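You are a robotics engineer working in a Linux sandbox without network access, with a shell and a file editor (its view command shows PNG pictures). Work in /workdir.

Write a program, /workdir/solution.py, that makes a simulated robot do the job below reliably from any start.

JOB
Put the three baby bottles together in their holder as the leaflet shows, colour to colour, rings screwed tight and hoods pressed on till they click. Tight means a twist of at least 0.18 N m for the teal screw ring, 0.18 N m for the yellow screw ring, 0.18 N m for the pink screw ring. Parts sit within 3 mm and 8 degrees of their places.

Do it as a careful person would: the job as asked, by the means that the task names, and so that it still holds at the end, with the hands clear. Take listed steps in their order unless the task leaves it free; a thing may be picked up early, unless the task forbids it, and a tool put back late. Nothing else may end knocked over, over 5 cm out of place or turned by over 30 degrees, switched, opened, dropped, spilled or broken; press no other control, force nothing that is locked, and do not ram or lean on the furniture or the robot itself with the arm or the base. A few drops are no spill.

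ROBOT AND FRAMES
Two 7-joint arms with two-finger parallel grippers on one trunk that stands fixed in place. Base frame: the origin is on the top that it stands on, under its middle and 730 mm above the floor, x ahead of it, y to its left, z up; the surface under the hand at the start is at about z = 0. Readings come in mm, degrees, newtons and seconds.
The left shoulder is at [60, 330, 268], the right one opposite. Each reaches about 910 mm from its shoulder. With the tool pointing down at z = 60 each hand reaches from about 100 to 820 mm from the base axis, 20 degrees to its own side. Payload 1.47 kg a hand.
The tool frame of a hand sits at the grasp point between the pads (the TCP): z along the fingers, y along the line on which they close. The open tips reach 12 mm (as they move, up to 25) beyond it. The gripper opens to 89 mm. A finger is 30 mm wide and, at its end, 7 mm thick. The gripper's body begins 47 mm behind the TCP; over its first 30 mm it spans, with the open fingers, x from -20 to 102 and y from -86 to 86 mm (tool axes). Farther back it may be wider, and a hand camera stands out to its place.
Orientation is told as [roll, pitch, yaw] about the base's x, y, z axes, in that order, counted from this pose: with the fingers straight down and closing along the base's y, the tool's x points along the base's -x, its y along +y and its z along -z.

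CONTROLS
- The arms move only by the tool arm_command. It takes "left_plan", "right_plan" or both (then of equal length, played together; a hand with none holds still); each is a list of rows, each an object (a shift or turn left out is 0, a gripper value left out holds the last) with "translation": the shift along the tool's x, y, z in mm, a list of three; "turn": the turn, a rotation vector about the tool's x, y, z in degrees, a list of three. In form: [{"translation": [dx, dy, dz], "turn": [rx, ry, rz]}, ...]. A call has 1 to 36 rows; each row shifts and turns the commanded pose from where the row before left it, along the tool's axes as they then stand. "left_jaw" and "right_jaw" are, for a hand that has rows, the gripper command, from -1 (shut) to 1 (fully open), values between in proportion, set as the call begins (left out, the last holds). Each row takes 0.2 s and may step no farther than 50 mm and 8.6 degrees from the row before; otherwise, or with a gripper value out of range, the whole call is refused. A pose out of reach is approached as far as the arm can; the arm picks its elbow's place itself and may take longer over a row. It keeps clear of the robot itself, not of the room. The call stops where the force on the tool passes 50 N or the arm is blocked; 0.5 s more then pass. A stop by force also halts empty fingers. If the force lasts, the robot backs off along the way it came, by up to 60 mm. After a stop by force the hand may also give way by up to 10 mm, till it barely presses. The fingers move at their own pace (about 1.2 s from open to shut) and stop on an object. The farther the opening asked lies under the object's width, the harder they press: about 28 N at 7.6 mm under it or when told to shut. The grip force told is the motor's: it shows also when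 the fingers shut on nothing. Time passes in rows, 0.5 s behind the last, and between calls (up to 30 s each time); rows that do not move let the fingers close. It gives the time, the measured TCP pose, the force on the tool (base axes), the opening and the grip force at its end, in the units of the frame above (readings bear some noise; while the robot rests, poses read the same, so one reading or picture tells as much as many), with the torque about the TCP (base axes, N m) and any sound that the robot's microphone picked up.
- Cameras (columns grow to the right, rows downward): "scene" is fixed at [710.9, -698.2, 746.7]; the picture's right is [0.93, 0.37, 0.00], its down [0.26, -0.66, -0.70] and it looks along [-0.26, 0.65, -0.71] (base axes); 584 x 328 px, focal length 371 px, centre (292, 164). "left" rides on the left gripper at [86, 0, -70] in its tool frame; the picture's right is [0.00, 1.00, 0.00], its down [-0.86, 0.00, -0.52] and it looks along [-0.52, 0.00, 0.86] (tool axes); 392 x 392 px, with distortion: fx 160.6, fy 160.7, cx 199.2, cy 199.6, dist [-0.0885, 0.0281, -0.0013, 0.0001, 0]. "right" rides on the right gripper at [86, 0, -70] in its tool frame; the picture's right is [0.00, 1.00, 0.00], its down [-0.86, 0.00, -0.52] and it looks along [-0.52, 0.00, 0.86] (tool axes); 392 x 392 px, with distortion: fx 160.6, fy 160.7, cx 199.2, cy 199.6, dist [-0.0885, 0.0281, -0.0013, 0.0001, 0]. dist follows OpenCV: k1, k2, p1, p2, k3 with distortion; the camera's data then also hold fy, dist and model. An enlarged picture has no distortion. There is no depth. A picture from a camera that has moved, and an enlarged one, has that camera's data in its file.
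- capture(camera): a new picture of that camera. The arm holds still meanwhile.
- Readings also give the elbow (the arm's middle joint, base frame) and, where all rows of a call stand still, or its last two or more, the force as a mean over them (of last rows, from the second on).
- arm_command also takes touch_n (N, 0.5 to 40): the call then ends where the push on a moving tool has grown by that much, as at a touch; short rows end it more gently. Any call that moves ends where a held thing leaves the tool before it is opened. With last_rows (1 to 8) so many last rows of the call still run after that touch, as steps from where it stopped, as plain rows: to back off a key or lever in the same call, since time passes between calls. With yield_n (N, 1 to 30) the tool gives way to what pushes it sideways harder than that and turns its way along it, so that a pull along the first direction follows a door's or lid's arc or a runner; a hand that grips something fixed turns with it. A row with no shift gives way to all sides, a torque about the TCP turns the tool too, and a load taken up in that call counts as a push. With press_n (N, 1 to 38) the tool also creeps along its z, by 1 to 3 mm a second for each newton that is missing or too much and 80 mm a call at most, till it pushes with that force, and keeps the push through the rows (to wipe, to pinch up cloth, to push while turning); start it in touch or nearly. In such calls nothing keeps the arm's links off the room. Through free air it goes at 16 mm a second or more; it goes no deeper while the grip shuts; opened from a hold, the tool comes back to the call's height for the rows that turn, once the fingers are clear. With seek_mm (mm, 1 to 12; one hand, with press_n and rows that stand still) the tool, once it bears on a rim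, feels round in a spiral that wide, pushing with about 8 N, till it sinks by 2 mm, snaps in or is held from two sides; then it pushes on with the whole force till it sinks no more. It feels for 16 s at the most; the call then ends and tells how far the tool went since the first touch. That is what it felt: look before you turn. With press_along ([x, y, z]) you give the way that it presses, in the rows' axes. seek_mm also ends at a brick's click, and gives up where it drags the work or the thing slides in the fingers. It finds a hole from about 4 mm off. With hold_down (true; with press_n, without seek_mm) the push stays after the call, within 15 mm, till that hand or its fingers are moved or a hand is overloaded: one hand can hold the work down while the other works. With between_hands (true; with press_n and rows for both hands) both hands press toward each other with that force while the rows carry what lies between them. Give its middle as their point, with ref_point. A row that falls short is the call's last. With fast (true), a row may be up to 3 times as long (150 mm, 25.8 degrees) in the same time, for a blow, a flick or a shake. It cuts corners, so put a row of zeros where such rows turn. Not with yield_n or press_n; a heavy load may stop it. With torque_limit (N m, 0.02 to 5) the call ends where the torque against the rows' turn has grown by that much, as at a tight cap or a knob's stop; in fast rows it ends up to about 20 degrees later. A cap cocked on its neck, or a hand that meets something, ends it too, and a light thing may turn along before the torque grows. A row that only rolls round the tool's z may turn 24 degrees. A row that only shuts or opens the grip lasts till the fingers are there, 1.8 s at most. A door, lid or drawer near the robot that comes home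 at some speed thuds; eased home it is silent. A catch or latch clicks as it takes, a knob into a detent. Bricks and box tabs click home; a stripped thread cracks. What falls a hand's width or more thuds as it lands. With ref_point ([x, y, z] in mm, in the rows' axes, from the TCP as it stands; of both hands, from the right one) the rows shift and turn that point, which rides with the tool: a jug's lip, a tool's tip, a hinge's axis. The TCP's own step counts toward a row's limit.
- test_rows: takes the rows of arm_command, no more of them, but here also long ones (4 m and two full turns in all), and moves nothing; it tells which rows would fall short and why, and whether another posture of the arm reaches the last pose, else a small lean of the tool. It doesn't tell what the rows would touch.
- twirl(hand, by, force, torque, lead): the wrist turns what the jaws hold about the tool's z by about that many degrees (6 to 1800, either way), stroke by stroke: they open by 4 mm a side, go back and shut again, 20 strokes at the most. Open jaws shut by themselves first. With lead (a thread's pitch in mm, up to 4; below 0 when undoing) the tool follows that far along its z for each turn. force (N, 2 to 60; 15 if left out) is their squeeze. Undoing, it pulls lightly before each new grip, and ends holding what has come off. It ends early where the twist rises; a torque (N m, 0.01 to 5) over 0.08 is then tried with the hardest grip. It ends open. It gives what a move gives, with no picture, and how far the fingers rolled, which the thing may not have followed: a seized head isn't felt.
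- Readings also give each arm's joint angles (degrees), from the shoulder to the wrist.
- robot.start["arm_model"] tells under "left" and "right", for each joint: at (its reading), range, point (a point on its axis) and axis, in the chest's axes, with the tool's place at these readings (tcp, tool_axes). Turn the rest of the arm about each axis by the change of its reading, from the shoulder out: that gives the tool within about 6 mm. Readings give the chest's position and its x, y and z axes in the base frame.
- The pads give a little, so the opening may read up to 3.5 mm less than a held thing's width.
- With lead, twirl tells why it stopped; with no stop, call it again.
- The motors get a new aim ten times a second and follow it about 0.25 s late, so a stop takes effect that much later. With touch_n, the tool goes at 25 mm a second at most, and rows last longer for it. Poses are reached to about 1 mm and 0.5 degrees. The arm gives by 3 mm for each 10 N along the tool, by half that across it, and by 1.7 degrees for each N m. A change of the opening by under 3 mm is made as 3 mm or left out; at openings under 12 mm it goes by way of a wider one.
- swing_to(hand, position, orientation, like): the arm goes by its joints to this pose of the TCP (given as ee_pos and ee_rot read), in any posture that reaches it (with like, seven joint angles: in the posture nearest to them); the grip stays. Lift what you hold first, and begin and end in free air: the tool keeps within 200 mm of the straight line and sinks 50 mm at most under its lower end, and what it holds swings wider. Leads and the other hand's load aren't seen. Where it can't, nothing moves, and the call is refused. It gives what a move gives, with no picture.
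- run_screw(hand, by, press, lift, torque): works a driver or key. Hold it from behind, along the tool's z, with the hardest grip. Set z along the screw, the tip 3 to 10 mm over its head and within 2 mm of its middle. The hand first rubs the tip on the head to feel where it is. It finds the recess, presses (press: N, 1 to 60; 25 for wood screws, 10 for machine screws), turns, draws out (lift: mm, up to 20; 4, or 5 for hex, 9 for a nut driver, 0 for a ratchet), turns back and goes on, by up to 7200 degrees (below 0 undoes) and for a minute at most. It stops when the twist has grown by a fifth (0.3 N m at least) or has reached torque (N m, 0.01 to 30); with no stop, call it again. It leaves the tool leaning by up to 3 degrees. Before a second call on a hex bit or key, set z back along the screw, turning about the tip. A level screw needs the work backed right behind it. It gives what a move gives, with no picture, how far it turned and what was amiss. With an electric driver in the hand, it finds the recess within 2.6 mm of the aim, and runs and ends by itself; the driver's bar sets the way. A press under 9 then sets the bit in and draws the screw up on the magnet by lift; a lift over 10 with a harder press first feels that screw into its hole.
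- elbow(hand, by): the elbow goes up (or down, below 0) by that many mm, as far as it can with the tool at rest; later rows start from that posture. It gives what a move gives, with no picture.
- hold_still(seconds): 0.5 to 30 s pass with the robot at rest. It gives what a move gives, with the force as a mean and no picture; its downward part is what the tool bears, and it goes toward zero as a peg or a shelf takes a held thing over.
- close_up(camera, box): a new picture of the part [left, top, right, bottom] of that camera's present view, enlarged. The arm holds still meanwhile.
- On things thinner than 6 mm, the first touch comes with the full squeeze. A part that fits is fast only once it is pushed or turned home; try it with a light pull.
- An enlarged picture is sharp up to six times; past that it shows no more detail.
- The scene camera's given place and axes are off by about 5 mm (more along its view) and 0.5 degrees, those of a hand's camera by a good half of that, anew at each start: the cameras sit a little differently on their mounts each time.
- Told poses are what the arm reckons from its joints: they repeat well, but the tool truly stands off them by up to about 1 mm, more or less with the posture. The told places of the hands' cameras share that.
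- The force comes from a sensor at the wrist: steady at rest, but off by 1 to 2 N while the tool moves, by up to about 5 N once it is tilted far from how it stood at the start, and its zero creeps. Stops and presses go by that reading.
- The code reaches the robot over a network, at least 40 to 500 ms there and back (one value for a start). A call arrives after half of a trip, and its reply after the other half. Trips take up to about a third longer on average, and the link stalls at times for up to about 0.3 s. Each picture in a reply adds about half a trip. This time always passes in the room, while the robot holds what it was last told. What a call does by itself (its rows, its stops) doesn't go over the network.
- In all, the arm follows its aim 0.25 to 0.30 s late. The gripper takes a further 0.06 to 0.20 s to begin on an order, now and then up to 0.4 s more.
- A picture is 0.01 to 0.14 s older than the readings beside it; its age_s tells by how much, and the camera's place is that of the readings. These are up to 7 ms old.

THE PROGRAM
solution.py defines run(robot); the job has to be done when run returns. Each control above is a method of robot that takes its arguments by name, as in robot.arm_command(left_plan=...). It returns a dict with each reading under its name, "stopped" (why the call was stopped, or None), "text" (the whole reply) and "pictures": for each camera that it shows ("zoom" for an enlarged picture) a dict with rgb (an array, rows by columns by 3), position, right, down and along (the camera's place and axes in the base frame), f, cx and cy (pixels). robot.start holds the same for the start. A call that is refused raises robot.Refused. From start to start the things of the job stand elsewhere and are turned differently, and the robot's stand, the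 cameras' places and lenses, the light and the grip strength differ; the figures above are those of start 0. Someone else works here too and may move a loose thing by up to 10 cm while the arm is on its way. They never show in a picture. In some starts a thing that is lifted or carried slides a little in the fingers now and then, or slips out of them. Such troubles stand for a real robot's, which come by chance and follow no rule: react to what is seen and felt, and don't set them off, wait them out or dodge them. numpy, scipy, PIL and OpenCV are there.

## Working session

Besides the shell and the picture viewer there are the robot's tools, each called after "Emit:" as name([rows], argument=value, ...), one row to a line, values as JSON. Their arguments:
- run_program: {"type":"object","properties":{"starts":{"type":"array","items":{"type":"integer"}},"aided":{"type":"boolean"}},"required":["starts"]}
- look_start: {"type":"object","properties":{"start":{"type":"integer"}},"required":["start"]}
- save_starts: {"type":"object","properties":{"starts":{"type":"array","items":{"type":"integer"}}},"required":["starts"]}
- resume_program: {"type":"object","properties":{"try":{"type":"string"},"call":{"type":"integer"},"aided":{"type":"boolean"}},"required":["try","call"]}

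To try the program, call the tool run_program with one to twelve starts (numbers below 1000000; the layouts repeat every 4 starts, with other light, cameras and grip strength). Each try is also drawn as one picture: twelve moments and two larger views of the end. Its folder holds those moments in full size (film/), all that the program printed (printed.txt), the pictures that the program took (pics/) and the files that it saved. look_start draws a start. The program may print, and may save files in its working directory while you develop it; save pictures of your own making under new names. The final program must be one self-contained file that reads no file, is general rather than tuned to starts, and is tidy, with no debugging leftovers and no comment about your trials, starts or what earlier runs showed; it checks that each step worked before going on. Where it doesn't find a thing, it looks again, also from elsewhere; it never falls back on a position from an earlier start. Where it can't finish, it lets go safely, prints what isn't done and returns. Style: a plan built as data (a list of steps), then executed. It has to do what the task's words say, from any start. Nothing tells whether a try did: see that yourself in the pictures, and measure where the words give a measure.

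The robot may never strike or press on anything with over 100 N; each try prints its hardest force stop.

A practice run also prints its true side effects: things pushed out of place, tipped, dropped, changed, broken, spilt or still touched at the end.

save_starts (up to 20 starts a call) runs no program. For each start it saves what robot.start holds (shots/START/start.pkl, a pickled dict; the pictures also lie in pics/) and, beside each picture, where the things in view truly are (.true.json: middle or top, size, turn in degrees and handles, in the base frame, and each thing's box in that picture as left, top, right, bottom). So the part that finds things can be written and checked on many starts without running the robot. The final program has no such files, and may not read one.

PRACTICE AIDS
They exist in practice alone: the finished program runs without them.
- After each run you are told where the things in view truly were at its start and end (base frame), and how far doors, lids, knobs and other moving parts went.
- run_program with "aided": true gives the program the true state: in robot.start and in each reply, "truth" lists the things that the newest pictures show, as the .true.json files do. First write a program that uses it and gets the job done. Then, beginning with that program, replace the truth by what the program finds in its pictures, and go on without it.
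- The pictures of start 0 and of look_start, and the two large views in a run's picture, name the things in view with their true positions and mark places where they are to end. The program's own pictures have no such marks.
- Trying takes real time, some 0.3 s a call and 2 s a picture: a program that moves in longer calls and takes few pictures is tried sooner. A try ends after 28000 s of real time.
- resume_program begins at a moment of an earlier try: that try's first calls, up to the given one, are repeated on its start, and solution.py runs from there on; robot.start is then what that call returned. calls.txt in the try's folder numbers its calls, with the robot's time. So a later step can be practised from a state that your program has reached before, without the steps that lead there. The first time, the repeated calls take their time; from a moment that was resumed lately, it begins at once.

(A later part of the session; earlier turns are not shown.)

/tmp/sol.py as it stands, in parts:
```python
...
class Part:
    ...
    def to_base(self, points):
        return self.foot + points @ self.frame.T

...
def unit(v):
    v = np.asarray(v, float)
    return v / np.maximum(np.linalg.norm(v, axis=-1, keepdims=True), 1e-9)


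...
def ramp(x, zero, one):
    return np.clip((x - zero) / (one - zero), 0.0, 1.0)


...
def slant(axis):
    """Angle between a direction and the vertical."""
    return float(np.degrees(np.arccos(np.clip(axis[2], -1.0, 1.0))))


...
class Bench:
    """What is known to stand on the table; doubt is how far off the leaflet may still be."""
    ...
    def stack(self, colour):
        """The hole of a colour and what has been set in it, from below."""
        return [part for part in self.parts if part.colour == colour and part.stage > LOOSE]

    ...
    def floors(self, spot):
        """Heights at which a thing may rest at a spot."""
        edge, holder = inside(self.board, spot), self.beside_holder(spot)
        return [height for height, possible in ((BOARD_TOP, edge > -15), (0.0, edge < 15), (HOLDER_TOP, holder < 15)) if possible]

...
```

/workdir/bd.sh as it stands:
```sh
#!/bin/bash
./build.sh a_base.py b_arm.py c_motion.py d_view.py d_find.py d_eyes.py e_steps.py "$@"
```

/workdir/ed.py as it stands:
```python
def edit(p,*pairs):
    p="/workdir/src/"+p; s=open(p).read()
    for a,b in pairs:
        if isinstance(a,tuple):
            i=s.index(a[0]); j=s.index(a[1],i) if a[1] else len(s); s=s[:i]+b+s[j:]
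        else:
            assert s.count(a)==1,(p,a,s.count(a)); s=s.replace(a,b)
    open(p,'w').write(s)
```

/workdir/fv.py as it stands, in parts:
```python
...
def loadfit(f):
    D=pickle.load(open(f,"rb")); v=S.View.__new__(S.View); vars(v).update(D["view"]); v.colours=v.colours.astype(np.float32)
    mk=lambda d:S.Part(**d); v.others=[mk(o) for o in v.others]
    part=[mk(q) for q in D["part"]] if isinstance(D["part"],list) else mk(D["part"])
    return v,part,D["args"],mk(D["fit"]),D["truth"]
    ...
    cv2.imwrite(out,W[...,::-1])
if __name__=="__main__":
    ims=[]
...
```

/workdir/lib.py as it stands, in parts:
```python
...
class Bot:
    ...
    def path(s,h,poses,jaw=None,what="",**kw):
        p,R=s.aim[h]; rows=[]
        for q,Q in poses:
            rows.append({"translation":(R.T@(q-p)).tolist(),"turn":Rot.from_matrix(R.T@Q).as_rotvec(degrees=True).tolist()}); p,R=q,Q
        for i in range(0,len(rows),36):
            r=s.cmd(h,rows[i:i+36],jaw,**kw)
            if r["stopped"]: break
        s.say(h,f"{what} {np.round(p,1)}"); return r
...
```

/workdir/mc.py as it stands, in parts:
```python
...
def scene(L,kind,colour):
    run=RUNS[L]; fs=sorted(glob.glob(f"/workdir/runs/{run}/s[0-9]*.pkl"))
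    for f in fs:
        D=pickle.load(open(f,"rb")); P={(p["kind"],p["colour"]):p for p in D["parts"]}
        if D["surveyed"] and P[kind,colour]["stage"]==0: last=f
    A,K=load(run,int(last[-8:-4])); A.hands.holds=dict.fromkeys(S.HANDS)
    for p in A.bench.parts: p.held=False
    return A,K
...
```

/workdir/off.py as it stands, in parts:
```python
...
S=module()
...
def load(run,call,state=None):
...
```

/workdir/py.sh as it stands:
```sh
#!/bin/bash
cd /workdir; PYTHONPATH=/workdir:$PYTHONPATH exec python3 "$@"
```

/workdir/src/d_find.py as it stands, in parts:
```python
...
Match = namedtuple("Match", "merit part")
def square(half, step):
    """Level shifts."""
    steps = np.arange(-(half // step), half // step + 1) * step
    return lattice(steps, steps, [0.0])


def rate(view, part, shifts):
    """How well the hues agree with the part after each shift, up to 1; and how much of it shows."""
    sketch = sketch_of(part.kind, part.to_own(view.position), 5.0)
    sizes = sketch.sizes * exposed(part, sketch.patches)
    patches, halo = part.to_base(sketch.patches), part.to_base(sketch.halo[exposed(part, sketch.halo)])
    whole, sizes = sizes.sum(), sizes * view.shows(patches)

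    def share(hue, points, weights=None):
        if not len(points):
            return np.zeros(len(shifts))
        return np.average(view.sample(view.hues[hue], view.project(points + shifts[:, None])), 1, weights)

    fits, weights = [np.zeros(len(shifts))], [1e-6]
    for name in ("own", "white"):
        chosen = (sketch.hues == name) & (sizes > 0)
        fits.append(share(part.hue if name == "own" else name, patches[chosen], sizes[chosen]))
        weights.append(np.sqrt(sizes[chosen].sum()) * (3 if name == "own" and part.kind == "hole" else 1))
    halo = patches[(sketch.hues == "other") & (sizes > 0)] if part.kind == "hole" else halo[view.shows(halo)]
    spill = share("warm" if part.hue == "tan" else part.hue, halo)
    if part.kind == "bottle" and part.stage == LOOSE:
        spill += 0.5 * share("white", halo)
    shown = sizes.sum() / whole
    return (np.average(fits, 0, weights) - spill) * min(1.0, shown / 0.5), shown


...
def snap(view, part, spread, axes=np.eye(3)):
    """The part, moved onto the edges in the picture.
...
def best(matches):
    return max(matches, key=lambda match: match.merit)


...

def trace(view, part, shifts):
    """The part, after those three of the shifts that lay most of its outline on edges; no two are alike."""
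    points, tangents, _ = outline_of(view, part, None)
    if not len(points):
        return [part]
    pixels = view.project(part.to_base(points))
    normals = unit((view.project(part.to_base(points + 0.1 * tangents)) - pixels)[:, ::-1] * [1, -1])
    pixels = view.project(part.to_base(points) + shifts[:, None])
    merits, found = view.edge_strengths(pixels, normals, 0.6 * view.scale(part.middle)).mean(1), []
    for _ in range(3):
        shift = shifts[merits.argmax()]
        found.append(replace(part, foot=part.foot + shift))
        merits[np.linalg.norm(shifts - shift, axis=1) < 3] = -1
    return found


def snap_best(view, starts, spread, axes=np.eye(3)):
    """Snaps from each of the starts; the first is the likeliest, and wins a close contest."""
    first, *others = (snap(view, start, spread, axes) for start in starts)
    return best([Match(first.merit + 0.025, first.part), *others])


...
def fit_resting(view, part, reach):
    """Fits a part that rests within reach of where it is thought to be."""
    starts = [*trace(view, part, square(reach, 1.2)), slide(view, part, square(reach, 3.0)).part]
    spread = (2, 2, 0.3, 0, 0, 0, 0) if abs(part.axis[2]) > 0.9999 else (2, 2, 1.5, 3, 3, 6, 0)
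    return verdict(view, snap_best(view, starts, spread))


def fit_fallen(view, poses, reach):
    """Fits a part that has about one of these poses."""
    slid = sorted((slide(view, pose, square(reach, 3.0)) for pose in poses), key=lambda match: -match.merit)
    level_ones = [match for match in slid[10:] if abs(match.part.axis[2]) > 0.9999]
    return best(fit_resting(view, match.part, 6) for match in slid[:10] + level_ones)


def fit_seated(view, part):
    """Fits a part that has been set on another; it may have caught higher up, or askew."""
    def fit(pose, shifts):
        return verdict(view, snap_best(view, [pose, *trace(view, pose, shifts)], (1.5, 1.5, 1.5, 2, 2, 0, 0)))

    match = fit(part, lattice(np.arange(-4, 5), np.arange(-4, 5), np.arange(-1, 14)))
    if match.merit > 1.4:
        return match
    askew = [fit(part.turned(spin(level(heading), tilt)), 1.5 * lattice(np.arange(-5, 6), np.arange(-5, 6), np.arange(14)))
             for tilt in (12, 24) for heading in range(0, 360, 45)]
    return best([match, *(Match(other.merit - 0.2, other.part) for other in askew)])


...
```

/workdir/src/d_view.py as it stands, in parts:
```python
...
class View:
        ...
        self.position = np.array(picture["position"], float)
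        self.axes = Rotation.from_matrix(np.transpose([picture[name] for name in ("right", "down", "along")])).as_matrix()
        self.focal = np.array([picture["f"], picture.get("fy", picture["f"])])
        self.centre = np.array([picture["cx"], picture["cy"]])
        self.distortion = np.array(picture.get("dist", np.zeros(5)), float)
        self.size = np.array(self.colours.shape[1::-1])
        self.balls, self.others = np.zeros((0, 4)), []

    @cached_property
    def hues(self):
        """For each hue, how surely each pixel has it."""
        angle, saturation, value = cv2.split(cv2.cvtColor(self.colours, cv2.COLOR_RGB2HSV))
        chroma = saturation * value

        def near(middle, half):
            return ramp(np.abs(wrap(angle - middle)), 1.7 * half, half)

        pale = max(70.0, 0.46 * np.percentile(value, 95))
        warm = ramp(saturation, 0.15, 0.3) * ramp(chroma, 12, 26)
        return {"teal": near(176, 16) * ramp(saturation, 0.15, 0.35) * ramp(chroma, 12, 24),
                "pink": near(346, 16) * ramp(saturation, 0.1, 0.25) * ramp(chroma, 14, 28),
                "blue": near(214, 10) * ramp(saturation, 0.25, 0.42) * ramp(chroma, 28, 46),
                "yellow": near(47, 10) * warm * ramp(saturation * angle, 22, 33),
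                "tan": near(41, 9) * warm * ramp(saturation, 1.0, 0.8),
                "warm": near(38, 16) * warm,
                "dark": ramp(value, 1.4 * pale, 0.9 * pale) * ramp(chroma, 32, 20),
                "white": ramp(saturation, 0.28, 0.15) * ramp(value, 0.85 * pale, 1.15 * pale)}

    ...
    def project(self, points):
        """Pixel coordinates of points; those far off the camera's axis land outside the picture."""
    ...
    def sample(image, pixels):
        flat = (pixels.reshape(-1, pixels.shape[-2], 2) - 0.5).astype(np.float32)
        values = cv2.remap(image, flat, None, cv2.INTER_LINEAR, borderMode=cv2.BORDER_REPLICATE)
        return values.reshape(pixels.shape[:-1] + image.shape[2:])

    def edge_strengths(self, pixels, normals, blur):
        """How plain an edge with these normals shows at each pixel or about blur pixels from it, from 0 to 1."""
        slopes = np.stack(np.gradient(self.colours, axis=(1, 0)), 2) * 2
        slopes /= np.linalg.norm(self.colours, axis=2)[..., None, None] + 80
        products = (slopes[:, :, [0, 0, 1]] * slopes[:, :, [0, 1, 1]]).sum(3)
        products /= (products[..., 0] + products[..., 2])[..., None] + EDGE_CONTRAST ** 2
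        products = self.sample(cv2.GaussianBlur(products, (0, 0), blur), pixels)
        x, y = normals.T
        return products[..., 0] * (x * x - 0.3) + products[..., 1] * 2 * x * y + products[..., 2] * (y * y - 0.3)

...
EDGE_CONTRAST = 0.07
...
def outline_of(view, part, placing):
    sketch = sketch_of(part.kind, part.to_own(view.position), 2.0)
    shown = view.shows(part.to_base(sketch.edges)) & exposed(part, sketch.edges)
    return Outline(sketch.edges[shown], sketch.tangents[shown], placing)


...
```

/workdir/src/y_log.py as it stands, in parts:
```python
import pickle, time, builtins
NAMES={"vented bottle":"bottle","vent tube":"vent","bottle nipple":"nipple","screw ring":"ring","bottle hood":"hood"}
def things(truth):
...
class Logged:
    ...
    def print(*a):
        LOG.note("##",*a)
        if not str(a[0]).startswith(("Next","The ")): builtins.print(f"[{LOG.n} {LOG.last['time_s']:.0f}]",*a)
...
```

View /tmp/m.png

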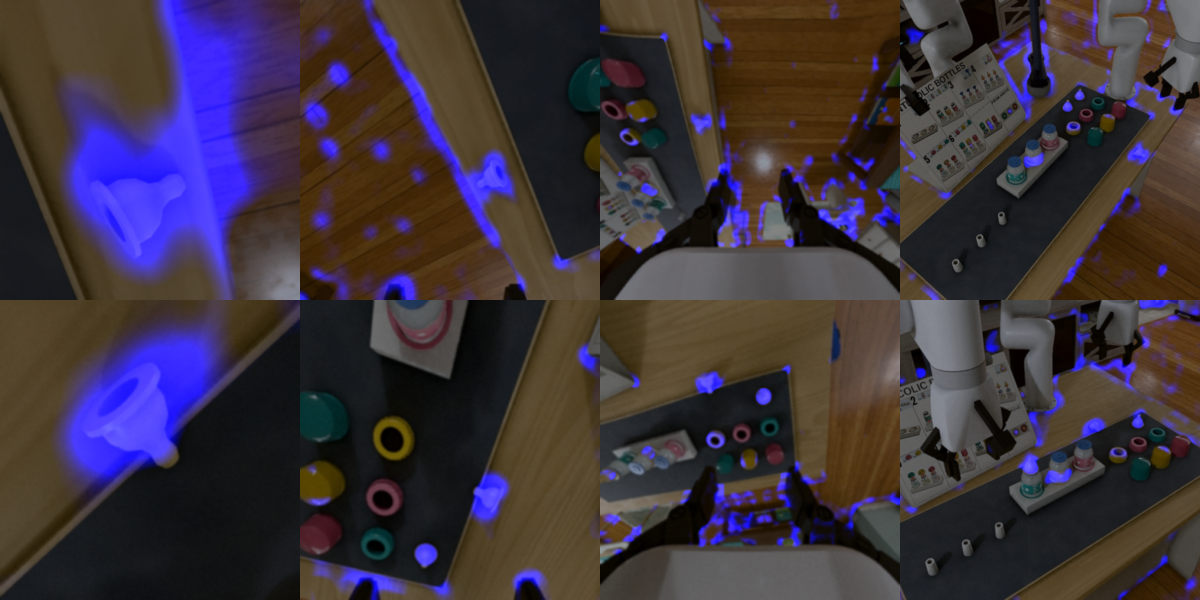

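```bash
cd /workdir; cp -r src /tmp/src_034; cat > /tmp/p.py <<'E'
from ed import edit
edit("d_view.py",
('''    @cached_property
    def hues(self):''','''    @cached_property
    def grain(self):
        """For each pixel, the squares (xx, xy, yy) of the colour's slope; a plain edge has a sum of 1."""
        slopes = np.stack(np.gradient(self.colours, axis=(1, 0)), 2) * 2
        slopes /= np.linalg.norm(self.colours, axis=2)[..., None, None] + 80
        products = (slopes[:, :, [0, 0, 1]] * slopes[:, :, [0, 1, 1]]).sum(3)
        return products / ((products[..., 0] + products[..., 2])[..., None] + EDGE_CONTRAST ** 2)

    @cached_property
    def hues(self):'''),
('''        return {"teal": near(176''','''        # A nipple has the hue of wood; on wood it shows only by having edges in all directions.
        scale = self.focal[0] * max(-self.axes[2, 2], 0.3) / self.position[2]
        xx, xy, yy = cv2.split(cv2.GaussianBlur(self.grain, (0, 0), 10 * scale))
        shapely = ramp((xx + yy) / 2 - np.hypot((xx - yy) / 2, xy), 0.05 / max(1.0, scale), 0.11 / max(1.0, scale))
        on_wood = ramp(cv2.blur(warm, (int(80 * scale) + 1,) * 2), 0.3, 0.5)
        return {"teal": near(176'''),
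('''ramp(saturation, 1.0, 0.8),
''','''ramp(saturation, 1.0, 0.8) * (1 - on_wood * (1 - shapely)),
                "wood": warm * (1 - on_wood * shapely),
'''),
(('''        slopes = np.stack(np.gradient(self.colours, axis=(1, 0)), 2) * 2
        slopes /= np.linalg.norm(self.colours, axis=2)[..., None, None] + 80
        products = (slopes[:, :, [0, 0, 1]] * slopes[:, :, [0, 1, 1]]).sum(3)
        products /= ''','''        x, y = normals.T'''),'''        products = self.sample(cv2.GaussianBlur(self.grain, (0, 0), blur), pixels)
'''))
edit("d_find.py",('share("warm" if part.hue == "tan"','share("wood" if part.hue == "tan"'),
(("def trace(view, part, shifts):","def snap_best"),'''def rate_edges(view, part, shifts, blur):
    """How much of the part's outline lies on edges after each shift, or within blur of them."""
    points, tangents, _ = outline_of(view, part, None)
    if not len(points):
        return np.zeros(len(shifts))
    pixels = view.project(part.to_base(points))
    normals = unit((view.project(part.to_base(points + 0.1 * tangents)) - pixels)[:, ::-1] * [1, -1])
    pixels = view.project(part.to_base(points) + shifts[:, None])
    return view.edge_strengths(pixels, normals, blur * view.scale(part.middle)).mean(1)


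def trace(view, part, shifts):
    """The part, after those three of the shifts that lay most of its outline on edges; no two are alike."""
    merits, found = rate_edges(view, part, shifts, 0.6), []
    for _ in range(3):
        shift = shifts[merits.argmax()]
        found.append(replace(part, foot=part.foot + shift))
        merits[np.linalg.norm(shifts - shift, axis=1) < 3] = -1
    return found


'''),
(("def fit_fallen(view","def fit_seated"),'''def fit_fallen(view, poses, reach):
    """Fits a part that has about one of these poses."""
    shifts, rough = square(reach, 2.0), []
    for pose in poses:
        merits = rate(view, pose, shifts)[0] + EW * rate_edges(view, pose, shifts, 1.0)
        rough.append(Match(merits.max(), replace(pose, foot=pose.foot + shifts[merits.argmax()])))
    rough.sort(key=lambda match: -match.merit)
    level_ones = [match for match in rough[10:] if abs(match.part.axis[2]) > 0.9999]
    return best(fit_resting(view, match.part, 5) for match in rough[:10] + level_ones)

EW=5
'''))
E
./py.sh /tmp/p.py; cat > ft.py <<'E'
"""ft.py part nparts [kinds]: refits all saved views of fallen parts"""
from fv import *
NAMES={"vented bottle":"bottle","vent tube":"vent","bottle nipple":"nipple","screw ring":"ring","bottle hood":"hood"}
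def bench_of(f):
    d=os.path.dirname(f); fs=sorted(glob.glob(d+"/s[0-9]*.pkl")); D=pickle.load(open(fs[-1],"rb")); B=S.Bench()
    for p,v in zip(B.parts,D["parts"]): vars(p).update(v)
    vars(B).update(D["bench"]); return B
def case(f):
    v,poses,_,_,T=loadfit(f); v.__dict__.pop("grain",None); B=bench_of(f)
    if isinstance(poses,list): part=poses[0]; spot=np.mean([p.middle for p in poses],0)
    else:
        part=poses; ray=v.axes@np.r_[(v.size/2-v.centre)/v.focal,1]; spot=v.position+ray*(15-v.position[2])/ray[2]
    T=[t for t in T or [] if any(n in t["name"] and k==part.kind for n,k in NAMES.items()) and (part.kind in("vent","nipple") or part.colour in t["name"])]
    t=min(T,key=lambda t:np.linalg.norm(t["centre"]-spot),default=None)
    if t and np.linalg.norm((t["centre"]-spot)[:2])>45: t=None
    return v,part,spot,B,t
FILES=sorted(glob.glob("runs/03[1-9]*/f*fallen*")+glob.glob("runs/0[4-9]*/f*fallen*")+glob.glob("runs/03*/v_near*"))
if __name__=="__main__":
  for f in FILES[int(sys.argv[1])::int(sys.argv[2])]:
    v,part,spot,B,t=case(f); t0=time.time()
    if len(sys.argv)>3 and part.kind not in sys.argv[3]: continue
    out=[]
    for fn in (S.any_way_up,S.leaning):
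        if out and out[0].merit>1.9: break
        out.append(S.fit_fallen(v,[p for fl in B.floors(spot) for p in fn(part,np.r_[spot[:2],fl])],24))
    desc=lambda m:f"m {m.merit:.2f} e {S.snap(v,m.part,(0,)*7).merit/.3:.2f} t{S.slant(m.part.axis):.0f} "+(f"err {np.linalg.norm(m.part.middle-t['centre']):.1f}" if t else "")
    good=t and np.linalg.norm(out[0].part.middle-t['centre'])<3 and abs(S.slant(out[0].part.axis)-t["tilt"])<6
    print("good" if good else "BAD " if t else "none",f[5:].replace("_start","_").replace("_fit_fallen","")[:-4],f"T{t['tilt']}" if t else ""," | ".join(map(desc,out)),f"{time.time()-t0:.0f}s",flush=True)
E
(timeout 570 ./py.sh ft.py 0 2 > /tmp/f0.txt 2>&1 &); timeout 570 ./py.sh ft.py 1 2 > /tmp/f1.txt 2>&1; sleep 5; cat /tmp/f0.txt /tmp/f1.txt | sort > /tmp/f.txt; grep -c good /tmp/f.txt; grep -E "^good" /tmp/f.txt | grep "|"; grep -v "^good" /tmp/f.txt
```

```text
78
good 031_5/f0171_vent T75 m 1.72 e 1.64 t75 err 1.2 | m 1.78 e 1.70 t76 err 2.5 6s
good 031_5/f0266_nipple T0 m 1.64 e 1.55 t0 err 1.1 | m 1.28 e 1.27 t33 err 14.8 5s
good 031_5/f0279_nipple T0 m 1.46 e 1.38 t0 err 1.2 | m 1.44 e 1.34 t143 err 8.3 5s
good 031_5/f0292_nipple T0 m 1.39 e 1.32 t0 err 1.5 | m 1.39 e 1.21 t145 err 6.7 5s
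good 031_7/f0192_nipple T0 m 1.44 e 1.36 t0 err 1.2 | m 1.34 e 1.30 t33 err 15.8 5s
good 032_20/f0168_nipple T0 m 1.80 e 1.70 t0 err 2.7 | m 1.31 e 1.23 t32 err 14.3 5s
good 034_25/f0045_bottle T0 m 1.82 e 1.74 t0 err 0.5 | m 1.66 e 1.51 t147 err 17.7 11s
good 034_25/f0269_nipple T0 m 1.69 e 1.61 t0 err 0.7 | m 1.36 e 1.28 t32 err 16.5 5s
good 034_25/f0428_ring T90 m 1.69 e 1.64 t90 err 0.8 | m 1.69 e 1.64 t90 err 0.8 6s
good 034_27/f0043_bottle T0 m 1.77 e 1.69 t0 err 1.2 | m 1.58 e 1.51 t161 err 6.8 10s
good 034_27/f0268_nipple T114 m 1.69 e 1.62 t114 err 2.1 | m 2.02 e 1.90 t113 err 3.6 5s
good 034_27/f0285_nipple T0 m 1.80 e 1.72 t0 err 1.1 | m 1.30 e 1.19 t35 err 16.9 5s
good 034_29/f0207_vent T75 m 1.68 e 1.59 t75 err 1.4 | m 1.81 e 1.72 t75 err 3.2 6s
good 034_29/f0236_vent T75 m 1.90 e 1.82 t74 err 0.8 | m 1.92 e 1.82 t106 err 16.0 6s
good 035_22/v_near3 T114 m 1.61 e 1.61 t114 err 0.7 | m 1.64 e 1.54 t112 err 2.2 6s
  shown = sizes.sum() / whole
/tmp/sol.py:1071: RuntimeWarning: invalid value encountered in scalar divide
BAD  032_18/f0103_vent T84 m 1.34 e 1.27 t76 err 4.7 | m 1.62 e 1.62 t86 err 12.2 6s
BAD  034_26/f0053_bottle T57 m 0.96 e 0.87 t90 err 21.6 | m 1.90 e 1.84 t54 err 1.8 10s
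BAD  034_26/f0083_bottle T59 m 1.43 e 1.43 t93 err 24.5 | m 1.51 e 1.43 t57 err 1.4 10s
BAD  034_26/f0102_bottle T59 m 1.34 e 1.34 t90 err 21.0 | m 1.60 e 1.52 t57 err 2.1 10s
BAD  034_27/f0411_nipple T99 m 1.06 e 1.03 t107 err 23.7 | m 0.96 e 0.89 t89 err 21.1 9s
BAD  034_28/f0784_hood T180 m 1.65 e 1.59 t0 err 4.4 | m 2.09 e 1.96 t19 err 8.0 7s
BAD  034_28/f0795_hood T180 m 1.67 e 1.58 t0 err 3.0 | m 1.91 e 1.83 t19 err 7.7 7s
BAD  035_22/v_near5 T114 m 0.57 e 0.56 t115 err 21.5 | m 0.57 e 0.56 t89 err 18.3 6s
BAD  036_27/v_near0 T99 m 0.78 e 0.70 t117 err 16.8 | m 1.29 e 1.21 t54 err 11.6 9s
BAD  036_27/v_near1 T99 m 1.09 e 1.00 t108 err 4.5 | m 1.74 e 1.63 t97 err 2.8 6s
BAD  036_27/v_near2 T99 m 1.10 e 1.01 t118 err 5.2 | m 1.75 e 1.75 t97 err 2.9 6s
BAD  036_27/v_near3 T99 m 1.17 e 1.17 t107 err 26.0 | m 1.59 e 1.53 t54 err 12.0 6s
BAD  036_27/v_near4 T99 m 0.87 e 0.77 t114 err 8.8 | m 1.57 e 1.49 t54 err 11.4 9s
BAD  036_27/v_near5 T99 m 1.06 e 0.98 t109 err 4.7 | m 1.78 e 1.67 t97 err 2.8 6s
none 031_11/f0306_ring  m 2.46 e 2.37 t180  2s
none 031_6/f0014_hole  m 1.43 e 1.36 t0  | m 1.62 e 1.28 t18  5s
none 032_6/f0014_hole  m 1.45 e 1.39 t0  | m 1.58 e 1.23 t18  5s
none 034_22/f0140_vent  m 0.12 e 0.26 t76  | m 0.18 e 0.29 t55  6s
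none 034_22/f0254_nipple  m -0.02 e 0.26 t114  | m -0.03 e 0.30 t91  8s
none 034_22/f0263_nipple  m 0.14 e 2.00 t114  | m 0.15 e 3.24 t18  8s
none 034_22/f0274_nipple  m 0.00 e 2.57 t114  | m 0.14 e 1.33 t126  7s
none 034_22/f0276_nipple  m 0.70 e 0.57 t114  | m 0.76 e 1.05 t165  6s
none 034_22/f0283_nipple  m -0.42 e 0.33 t115  | m -0.14 e 1.49 t87  9s
none 034_22/f0294_nipple  m 0.55 e 0.79 t114  | m 0.23 e 0.90 t127  9s
none 034_22/f0300_nipple  m 0.35 e 0.82 t114  | m 0.45 e 1.03 t125  8s
none 034_22/f0302_nipple  m -0.52 e 0.04 t115  | m -1.45 e 0.21 t19  9s
none 034_22/f0311_nipple  m 0.56 e 0.46 t115  | m 0.54 e 0.41 t72  10s
none 034_22/f0316_nipple  m -0.00 e 0.26 t115  | m -0.00 e 0.23 t108  9s
none 034_24/f0046_bottle  m 1.67 e 1.68 t92  | m 1.67 e 1.68 t92  17s
none 034_27/f0330_nipple  m -0.65 e 0.25 t0  | m -0.97 e 0.43 t18  9s
none 034_27/f0332_nipple  m -0.38 e 0.21 t115  | m -0.87 e 0.38 t54  9s
none 034_27/f0339_nipple  m 1.03 e 1.22 t110  | m 1.16 e 1.15 t110  9s
none 034_27/f0347_nipple  m -0.06 e 0.40 t114  | m -0.05 e 1.55 t104  9s
none 034_27/f0354_nipple  m -1.20 e 0.58 t117  | m -1.52 e 0.56 t53  9s
none 034_27/f0359_nipple  m 0.48 e 0.53 t115  | m 0.41 e 0.95 t164  6s
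none 034_27/f0364_nipple  m -0.01 e 0.18 t180  | m -0.01 e 0.16 t162  9s
none 034_27/f0373_nipple  m 1.12 e 1.11 t108  | m 1.15 e 1.07 t108  9s
none 034_27/f0387_nipple  m -0.39 e 0.18 t0  | m -0.58 e 0.42 t73  9s
none 034_27/f0406_nipple  m -0.65 e 0.37 t115  | m -0.27 e 1.57 t86  9s
none 034_27/f0419_nipple  m -0.51 e 0.23 t114  | m -0.69 e 0.35 t144  8s
none 034_27/f0426_nipple  m -0.68 e 0.18 t0  | m -1.37 e 0.42 t54  8s
none 034_28/f0275_nipple  m -1.39 e 0.16 t114  | m -1.44 e 0.28 t162  9s
```

```bash
cd /workdir; ls; wc -l src/*; cat bd.sh; cat src/a_base.py
```

```text
__pycache__
acc.py
acc2.py
acc3.py
accs.py
bd.sh
bt.sh
build.sh
calib.pkl
col.py
dm.py
e1.py
e10.py
e11.py
e12.py
e13.py
e2.py
e3.py
e4.py
e5.py
e6.py
e7.py
e8.py
e9.py
ed.py
ev.sh
fit1.py
fit2.py
ft.py
fv.py
hm.py
kin.py
kin2.py
lg.sh
lib.py
mc.py
mk.sh
mock.py
mocks.sh
montage.py
off.py
ov.py
pics
py.sh
rect.py
rs.sh
runs
scn.py
shots
show.py
solution.py
src
start0
stop.sh
t1.py
t2.py
t3.py
t4.py
t5.py
t6.py
t7.py
t8.py
tr.sh
vis.py
   176 src/a_base.py
   230 src/b_arm.py
   324 src/c_motion.py
   299 src/d_eyes.py
   289 src/d_find.py
   296 src/d_view.py
   491 src/e_steps.py
    94 src/x_truth.py
    35 src/y_lay.py
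    84 src/y_log.py
     1 src/y_par.py
    12 src/y_resume.py
    12 src/y_resume_now.py
    15 src/y_shoot.py
     2 src/y_stop.py
    19 src/z_exp.py
  2379 total
#!/bin/bash
./build.sh a_base.py b_arm.py c_motion.py d_view.py d_find.py d_eyes.py e_steps.py "$@"
"""Puts three vented baby bottles together in their holder.

Lengths are in mm and angles in degrees, in the robot's base frame unless said otherwise.
A pose is a pair (position, axes), with the tool's x, y and z as the columns of axes.
"""
from collections import Counter, namedtuple
from copy import copy
from dataclasses import dataclass, field, replace
from functools import cache, cached_property
from itertools import combinations

import cv2
import numpy as np
from scipy.optimize import least_squares, linear_sum_assignment
from scipy.spatial.transform import Rotation

HANDS = ("left", "right")
COLOURS = ("teal", "yellow", "pink")
UP = np.array([0.0, 0.0, 1.0])

BOARD_SIZE, BOARD_TOP = np.array([335.0, 920.0]), 9.0
HOLDER_SIZE, HOLDER_TOP = np.array([260.0, 88.0]), 43.0
HOLE_SPACING = 86.0
LEAFLET_SIZE, LEAFLET_LEAN = np.array([414.0, 305.0]), 28.5
PITCH = 3.0
TWIST_AIMED = 0.27      # N m; half as much again as the job asks for

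# radius, height: the part's bulk.  onto: what it is set on.  seat: height of its foot when it is set there.
# entry: how far above that it meets the opening or rim that guides it.  drop: from how far it may be let go.
# grip: height of the grasp point over its foot.  girth: its width there.  wide, shut: jaw openings round it and on it.
Kind = namedtuple("Kind", "radius height onto seat entry drop grip girth wide shut", defaults=[None] * 6)
KINDS = {
    "hole": Kind(44.0, 0.0, None, HOLDER_TOP),
    "bottle": Kind(26.0, 96.0, "hole", 15.0, 28.0, 3.0, 76.0, 52.0, 70, 43),
    "vent": Kind(20.3, 67.0, "bottle", 50.2, 10.0, 8.0, 84.0, 39.8, 56, 31),
    "nipple": Kind(20.3, 39.0, "vent", 114.5, 4.0, 5.5, 30.0, 30.8, 50, 22),
    "ring": Kind(26.3, 21.0, "nipple", 105.2, 10.0, 2.5, 37.0, 46.5, 64, 37),
    "hood": Kind(27.0, 48.0, "ring", 113.2, 9.0, 2.5, 47.0, 53.5, 70, 42),
}
RING_HOME = 99.7        # height of a ring's foot at the end of its thread


class Trouble(Exception):
    """Something did not go as planned."""


# How far a part has come: a hood is fast once it has clicked, a ring once it is tight.
LOOSE, SET, RUN_DOWN, FAST = range(4)


@dataclass(eq=False)
class Part:
    """A round thing: foot is the middle of its underside, axis points from there to its top."""
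    kind: str
    colour: str
    foot: np.ndarray
    axis: np.ndarray = field(default_factory=UP.copy)
    stage: int = LOOSE
    held: bool = False
    lost: bool = False
    squeeze: np.ndarray = field(default_factory=np.eye(3).copy)

    def __str__(self):
        return f"{self.kind} for the {self.colour} bottle" if self.kind in ("vent", "nipple") else f"{self.colour} {self.kind}"

    @property
    def hue(self):
        """The thin yellow rim of a hole may look as pale as wood."""
        if (self.kind, self.colour) == ("hole", "yellow"):
            return "warm"
        return {"vent": "blue", "nipple": "tan"}.get(self.kind, self.colour)

    @property
    def middle(self):
        return self.foot + self.axis * KINDS[self.kind].height / 2

    @property
    def upright(self):
        return slant(self.axis) < 45

    @property
    def lying(self):
        return 45 <= slant(self.axis) < 135

    @property
    def frame(self):
        across = unit(np.cross(self.axis, [0.31, 0.95, 0.02]))
        return self.squeeze @ np.stack([across, np.cross(self.axis, across), self.axis], 1)

    @property
    def bounds(self):
        """Points round the part's foot and top."""
        rim = level(np.arange(0.0, 360.0, 30.0)) * KINDS[self.kind].radius
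        return self.to_base(np.vstack([rim, rim + UP * KINDS[self.kind].height]))

    def turned(self, turn):
        """The part, turned about its middle."""
        return replace(self, foot=self.middle + turn @ (self.foot - self.middle), axis=turn @ self.axis)

    def to_base(self, points):
        return self.foot + points @ self.frame.T

    def to_own(self, points):
        return (points - self.foot) @ np.linalg.inv(self.frame).T


# ---------------------------------------------------------------- geometry

def unit(v):
    v = np.asarray(v, float)
    return v / np.maximum(np.linalg.norm(v, axis=-1, keepdims=True), 1e-9)


def wrap(angle):
    return (angle + 180.0) % 360.0 - 180.0


def ramp(x, zero, one):
    return np.clip((x - zero) / (one - zero), 0.0, 1.0)


def lattice(*ranges):
    """All combinations of the values, one to a row."""
    return np.stack(np.meshgrid(*ranges, indexing="ij"), -1).reshape(-1, len(ranges)).astype(float)


def azimuth(v):
    return np.degrees(np.arctan2(v[..., 1], v[..., 0]))


def level(heading):
    """The level direction with this azimuth."""
    a = np.radians(heading)
    return np.stack([np.cos(a), np.sin(a), 0.0 * a], -1)


def spin(axis, angle):
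    return Rotation.from_rotvec(np.multiply.outer(angle, unit(axis)), degrees=True).as_matrix()


def slant(axis):
    """Angle between a direction and the vertical."""
    return float(np.degrees(np.arccos(np.clip(axis[2], -1.0, 1.0))))


def tilted(tilt, count):
    """Directions all round, at this angle to the vertical."""
    return level(np.arange(count) * 360.0 / count) * np.sin(np.radians(tilt)) + UP * np.cos(np.radians(tilt))


def inside(corners, point):
    """How far a point lies inside an outline; below zero it is outside."""
    return cv2.pointPolygonTest(corners, (float(point[0]), float(point[1])), True)


def pointing_down(heading=0.0, lean=0.0):
    """Tool axes with the camera towards heading; a lean swings the wrist over to that side."""
    return spin(UP, heading) @ np.diag([1.0, -1.0, -1.0]) @ spin([0, 1, 0], -lean)


def axes_of(rpy):
    return Rotation.from_euler("xyz", rpy, degrees=True).as_matrix() @ pointing_down(180.0)


def rpy_of(axes):
    return Rotation.from_matrix(axes @ pointing_down(180.0).T).as_euler("xyz", degrees=True)


def leaflet_frame(place):
    """Middle of the leaflet and its axes (across, up the sheet, out of it).

    Its place is the middle of its lower edge (x, y) and the heading that it faces.
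    """
    heading, lean = place[..., 2], np.radians(LEAFLET_LEAN)
    across, rise = level(heading + 90.0), UP * np.cos(lean) - level(heading) * np.sin(lean)
    return place * [1, 1, 0] + 2 * UP + rise * LEAFLET_SIZE[1] / 2, np.stack([across, rise, np.cross(across, rise)], -1)
```

```bash
cd /workdir; cat src/b_arm.py
```

```text
# ---------------------------------------------------------------- the robot's body

# Rows of balls that fill the links of an arm that points straight up:
# link, first and last middle (ahead, inward, up from the shoulder), radius, count.
LINK_BALLS = [
    (0, (0, 0, -225), (0, 0, -60), 50, 5),
    (1, (0, -2, 0), (0, 45, 0), 49, 2),
    (2, (-19, 92, -19), (-19, 92, 122), 29, 6),
    (2, (19, 92, -19), (19, 92, 122), 29, 6),
    (2, (0, 72, 0), (0, 72, 104), 48, 4),
    (2, (0, 40, 104), (0, 0, 104), 47, 2),
    (2, (0, 0, 140), (0, 0, 200), 44, 3),
    (3, (5, 0, 230), (52, 0, 293), 47, 3),
    (4, (52, -35, 293), (52, -68, 293), 46, 2),
    (4, (25, -68, 320), (-25, -55, 365), 45, 3),
    (4, (-25, 0, 360), (-25, 0, 460), 45, 4),
    (5, (-25, 0, 490), (-25, -52, 555), 42, 3),
    (5, (-25, -56, 585), (-25, -52, 635), 41, 2),
    (6, (-25, -15, 635), (-25, 22, 635), 43, 2),
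    (6, (-52, 14, 628), (-101, 0, 618), 44, 3),
    (6, (-70, 6, 655), (-70, 6, 655), 44, 1),
    (6, (-101, 0, 650), (-101, 0, 720), 43, 3),
]
MAST_BALLS = np.array([(-25, 0, 20, 55)] + [(-25, 0, z, 42) for z in range(70, 800, 45)], float)
FINGER_BALLS, JAW_BALLS = 12, 20


def hand_balls(opening):
    """Balls (x, y, z, radius) that fill a hand, in its tool frame; the fingers come first, then the rest of the jaws."""
    half = opening / 2
    balls = [(x, side * (half + 6), z, 8) for side in (1, -1) for x in (-8, 8) for z in (15, 3, -9)]
    for side in (1, -1):
        balls += [(0, side * (half + 9), -24, 13), (0, side * (half + 24), -38, 13),
                  (0, side * (half + 39), -32 - 0.4 * opening, 11), (0, side * 54, -72, 12)]
    balls += [(0, side * y, z, r) for y, z, r in ((26, -70, 26), (26, -100, 30), (13, -130, 35))
              for side in (-1, 0, 1)]
    balls += [(-44, 0, -92, 21), (-44, 0, -109, 21), (92, 0, -82, 21), (70, 0, -100, 10), (50, 0, -113, 10)]
    return np.array(balls, float)


def gap_between(a, b):
    """Least gap between two sets of balls (..., count, 4); leading dimensions broadcast."""
    squares = (a[..., :3] ** 2).sum(-1)[..., None] + (b[..., :3] ** 2).sum(-1)[..., None, :]
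    squares -= 2 * a[..., :3] @ np.swapaxes(b[..., :3], -1, -2)
    return (np.sqrt(np.maximum(squares, 0)) - a[..., 3, None] - b[..., None, :, 3]).min((-1, -2))


class Arm:
    """Kinematics and bulk of one arm; every method takes many postures at once."""

    def __init__(self, start, hand):
        model = start["arm_model"][hand]
        origin, chest = np.array(start["chest position"]), np.array(start["chest axes"]).T
        self.mirror = -1 if hand == "left" else 1
        self.limits = np.array(model["range"]) + [6, -6]
        self.points = np.array(model["point"]) @ chest.T + origin
        self.axes = unit(np.array(model["axis"]) @ chest.T)
        turns, shifts = (each[0] for each in self.frames(-np.array([model["at"]])))
        self.points = np.einsum("kij,kj->ki", turns[:7], self.points) + shifts[:7]
        self.axes = np.einsum("kij,kj->ki", turns[:7], self.axes)
        self.tcp = turns[7] @ (chest @ model["tcp"] + origin) + shifts[7]
        self.tool = turns[7] @ chest @ np.array(model["tool_axes"]).T
        self.shoulder = self.points[1]
        rows = [(link, *(self.shoulder + chest @ (middle * [1, self.mirror, 1])), radius)
                for link, first, last, radius, count in LINK_BALLS for middle in np.linspace(first, last, count)]
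        self.link_of, self.link_balls = np.array(rows)[:, 0].astype(int), np.array(rows)[:, 1:]

    def frames(self, postures):
        turns, shifts = [np.tile(np.eye(3), (len(postures), 1, 1))], [np.zeros((len(postures), 3))]
        for point, axis, angles in zip(self.points, self.axes, postures.T):
            turn = spin(axis, angles)
            shifts.append(shifts[-1] + np.einsum("nij,nj->ni", turns[-1], point - turn @ point))
            turns.append(turns[-1] @ turn)
        return np.stack(turns, 1), np.stack(shifts, 1)

    def pose(self, posture):
        turns, shifts = self.frames(posture[None])
        return turns[0, 7] @ self.tcp + shifts[0, 7], turns[0, 7] @ self.tool

    def roll_sense(self, posture):
        """The sign of a roll about the tool's z that brings the last joint towards its middle."""
        return -np.copysign(1.0, posture[6] * (self.axes[6] @ self.tool[:, 2]))

    def solve(self, position, axes, postures, keep_first=False, rounds=25):
        """Moves the postures the least way to the poses; also tells which of them got there."""
        postures = np.array(postures, float)
        for _ in range(rounds):
            turns, shifts = self.frames(postures)
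            tcp = turns[:, 7] @ self.tcp + shifts[:, 7]
            twist = Rotation.from_matrix(axes @ np.swapaxes(turns[:, 7] @ self.tool, 1, 2)).as_rotvec()
            error = np.concatenate([(position - tcp) / 300, twist], 1)
            joint_axes = np.einsum("nkij,kj->nki", turns[:, :7], self.axes)
            joint_points = np.einsum("nkij,kj->nki", turns[:, :7], self.points) + shifts[:, :7]
            effect = np.concatenate([np.cross(joint_axes, tcp[:, None] - joint_points) / 300, joint_axes], 2)
            effect[:, 0] *= not keep_first
            step = effect @ np.linalg.solve(np.swapaxes(effect, 1, 2) @ effect + 1e-3 * np.eye(6), error[..., None])
            step = step[..., 0] / np.maximum(1, np.abs(step).max(1) / 0.4)
            postures = np.clip(postures + np.degrees(step), *self.limits.T)
        return postures, np.linalg.norm(error, axis=1) < 0.002

    def reach(self, positions, axes, backward):
        """Elbow-up postures for the poses, with the first joint set in steps; and the pose of each.

        Backward ones have the shoulder turned the other way round.
        """
        firsts = np.arange(-160.0, 161.0, 20.0) if backward else np.arange(-100.0, 121.0, 10.0)
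        index = np.repeat(np.arange(len(positions)), len(firsts))
        positions, axes, firsts = positions[index], axes[index], np.resize(firsts, len(index))
        bearing = azimuth(positions - 200 * axes[:, :, 2] - self.shoulder)
        seeds = np.tile([0.0, -25.0 if backward else 15.0, 0.0, 100.0, 0.0, 70.0, 0.0], (len(index), 1))
        seeds[:, 0], seeds[:, 2] = firsts, wrap(self.mirror * bearing - firsts)
        seeds[:, 6] = -self.mirror * wrap(azimuth(axes[:, :, 1]) + 90 - bearing)
        near = np.abs(wrap(seeds[:, 2] + 180 * backward)) < 75
        if not near.any():
            return seeds[near], index[near]
        postures, reached = self.solve(positions[near], axes[near], seeds[near], keep_first=True)
        reached &= (np.abs(wrap(postures[:, 2] + 180 * backward)) < 80) & (postures[:, 3] > 35) & (postures[:, 5] > 12)
        return postures[reached], index[near][reached]

    def balls(self, postures, hand):
        """Balls of the links and of the hand (given in the tool frame), in these postures."""
        turns, shifts = self.frames(postures)
        links = np.einsum("nkij,kj->nki", turns[:, self.link_of], self.link_balls[:, :3]) + shifts[:, self.link_of]
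        held = np.einsum("nij,kj->nki", turns[:, 7], hand[:, :3] @ self.tool.T + self.tcp) + shifts[:, 7:]
        return tuple(np.concatenate([middles, np.broadcast_to(radii[:, None], (*middles.shape[:2], 1))], 2)
                     for middles, radii in ((links, self.link_balls[:, 3]), (held, hand[:, 3])))


class Bench:
    """What is known to stand on the table; doubt is how far off the leaflet may still be."""

    def __init__(self):
        self.parts = [Part(kind, colour, UP * (HOLDER_TOP if kind == "hole" else BOARD_TOP),
                           stage=SET if kind == "hole" else LOOSE, lost=True) for kind in KINDS for colour in COLOURS]
        self.holes = self.parts[:len(COLOURS)]
        self.stands = []
        self.board = self.leaflet = None
        self.doubt = 0.0

    def find(self, kind, colour):
        return next(part for part in self.parts if (part.kind, part.colour) == (kind, colour))

    def base_of(self, part):
        return self.find(KINDS[part.kind].onto, part.colour)

    def stack(self, colour):
        """The hole of a colour and what has been set in it, from below."""
        return [part for part in self.parts if part.colour == colour and part.stage > LOOSE]

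    def loose(self):
        return [part for part in self.parts if part.stage == LOOSE and not part.lost and not part.held]

    def at(self, spot):
        """The parts that stand over one another at a spot."""
        return [part for part in self.parts if np.linalg.norm((part.middle - spot)[:2]) < 15]

    @property
    def holder(self):
        return np.mean([hole.foot for hole in self.holes], 0)

    @property
    def row(self):
        """Direction of the row of holes."""
        return unit(max((a.foot - b.foot for a, b in combinations(self.holes, 2)), key=np.linalg.norm))

    def carried(self, part, moves):
        """How a part in the holder shifts if that is moved by (x, y, turn)."""
        arm = part.foot - self.holder
        return moves * [1, 1, 0] + spin(UP, moves[..., 2]) @ arm - arm

    def move_holder(self, move):
        for part, shift in [(part, self.carried(part, move)) for part in self.parts if part.stage > LOOSE]:
            part.foot = part.foot + shift

    def beside_holder(self, points):
        """Level distance of points from the holder."""
        offsets = (points[..., :3] - self.holder) @ np.stack([self.row, np.cross(UP, self.row)], 1)
        return np.linalg.norm(np.maximum(np.abs(offsets) - HOLDER_SIZE / 2, 0), axis=-1)

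    def floors(self, spot):
        """Heights at which a thing may rest at a spot."""
        edge, holder = inside(self.board, spot), self.beside_holder(spot)
        return [height for height, possible in ((BOARD_TOP, edge > -15), (0.0, edge < 15), (HOLDER_TOP, holder < 15)) if possible]

    def free_spots(self, near, count=8):
        """Spots on the board with room round them, some way apart, those near a point first."""
        spots = lattice(*(np.arange(low, high, 20.0) for low, high in zip(self.board.min(0), self.board.max(0))), [BOARD_TOP])
        columns, found = self.columns(), []
        room = (np.linalg.norm(spots[:, None, :2] - columns[:, :2], axis=2) - columns[:, 2]).min(1)
        room = np.min([room, self.beside_holder(spots), [1.4 * inside(self.board, spot) for spot in spots]], 0)
        merits = np.minimum(room, 110) - 0.06 * np.linalg.norm(spots - near, axis=1)
        for index in np.argsort(-merits):
            if room[index] > 50 and all(np.linalg.norm(spots[index] - spot) > 70 for spot in found):
                found.append(spots[index])
        return found[:count]

    def columns(self, ignore=()):
        """Upright cylinders (x, y, radius, top) that cover the things."""
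        rows = [(x, y, 11.0, 55.0) for x, y in self.stands]
        for part in self.parts:
            if not (part.held or part.lost or part in ignore):
                kind, rise = KINDS[part.kind], abs(part.axis[2])
                spread = np.sqrt(max(0.0, 1 - rise ** 2))
                rows.append((*part.middle[:2], kind.radius + spread * kind.height / 2,
                             part.middle[2] + rise * kind.height / 2 + spread * kind.radius))
        return np.array(rows or [(0.0, 0.0, 0.0, 0.0)])

    def top_near(self, a, b, within, ignore=()):
        """Height of the tallest thing that stands near the line from a to b."""
        columns = self.columns(ignore)
        along, offsets = (b - a)[:2], columns[:, :2] - a[:2]
        share = np.clip(offsets @ along / max(along @ along, 1.0), 0, 1)
        near = np.linalg.norm(offsets - share[:, None] * along, axis=1) < within + columns[:, 2]
        return columns[near, 3].max(initial=BOARD_TOP)

    def gap_to_things(self, balls, ignore=()):
        columns = self.columns(ignore)
        beside = np.hypot(balls[..., 0, None] - columns[:, 0], balls[..., 1, None] - columns[:, 1]) - columns[:, 2]
        above = balls[..., 2, None] - columns[:, 3]
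        if not any(hole in ignore for hole in self.holes):
            beside = np.concatenate([beside, self.beside_holder(balls)[..., None]], -1)
            above = np.concatenate([above, balls[..., 2, None] - HOLDER_TOP], -1)
        return (np.hypot(np.maximum(beside, 0), np.maximum(above, 0)) - balls[..., 3, None]).min((-1, -2))

    def gap_to_leaflet(self, balls):
        middle, axes = leaflet_frame(self.leaflet)
        beyond = np.abs((balls[..., :3] - middle) @ axes) - [*LEAFLET_SIZE / 2, 2.0]
        return (np.linalg.norm(np.maximum(beyond, 0), axis=-1) - balls[..., 3]).min(-1) - self.doubt
```

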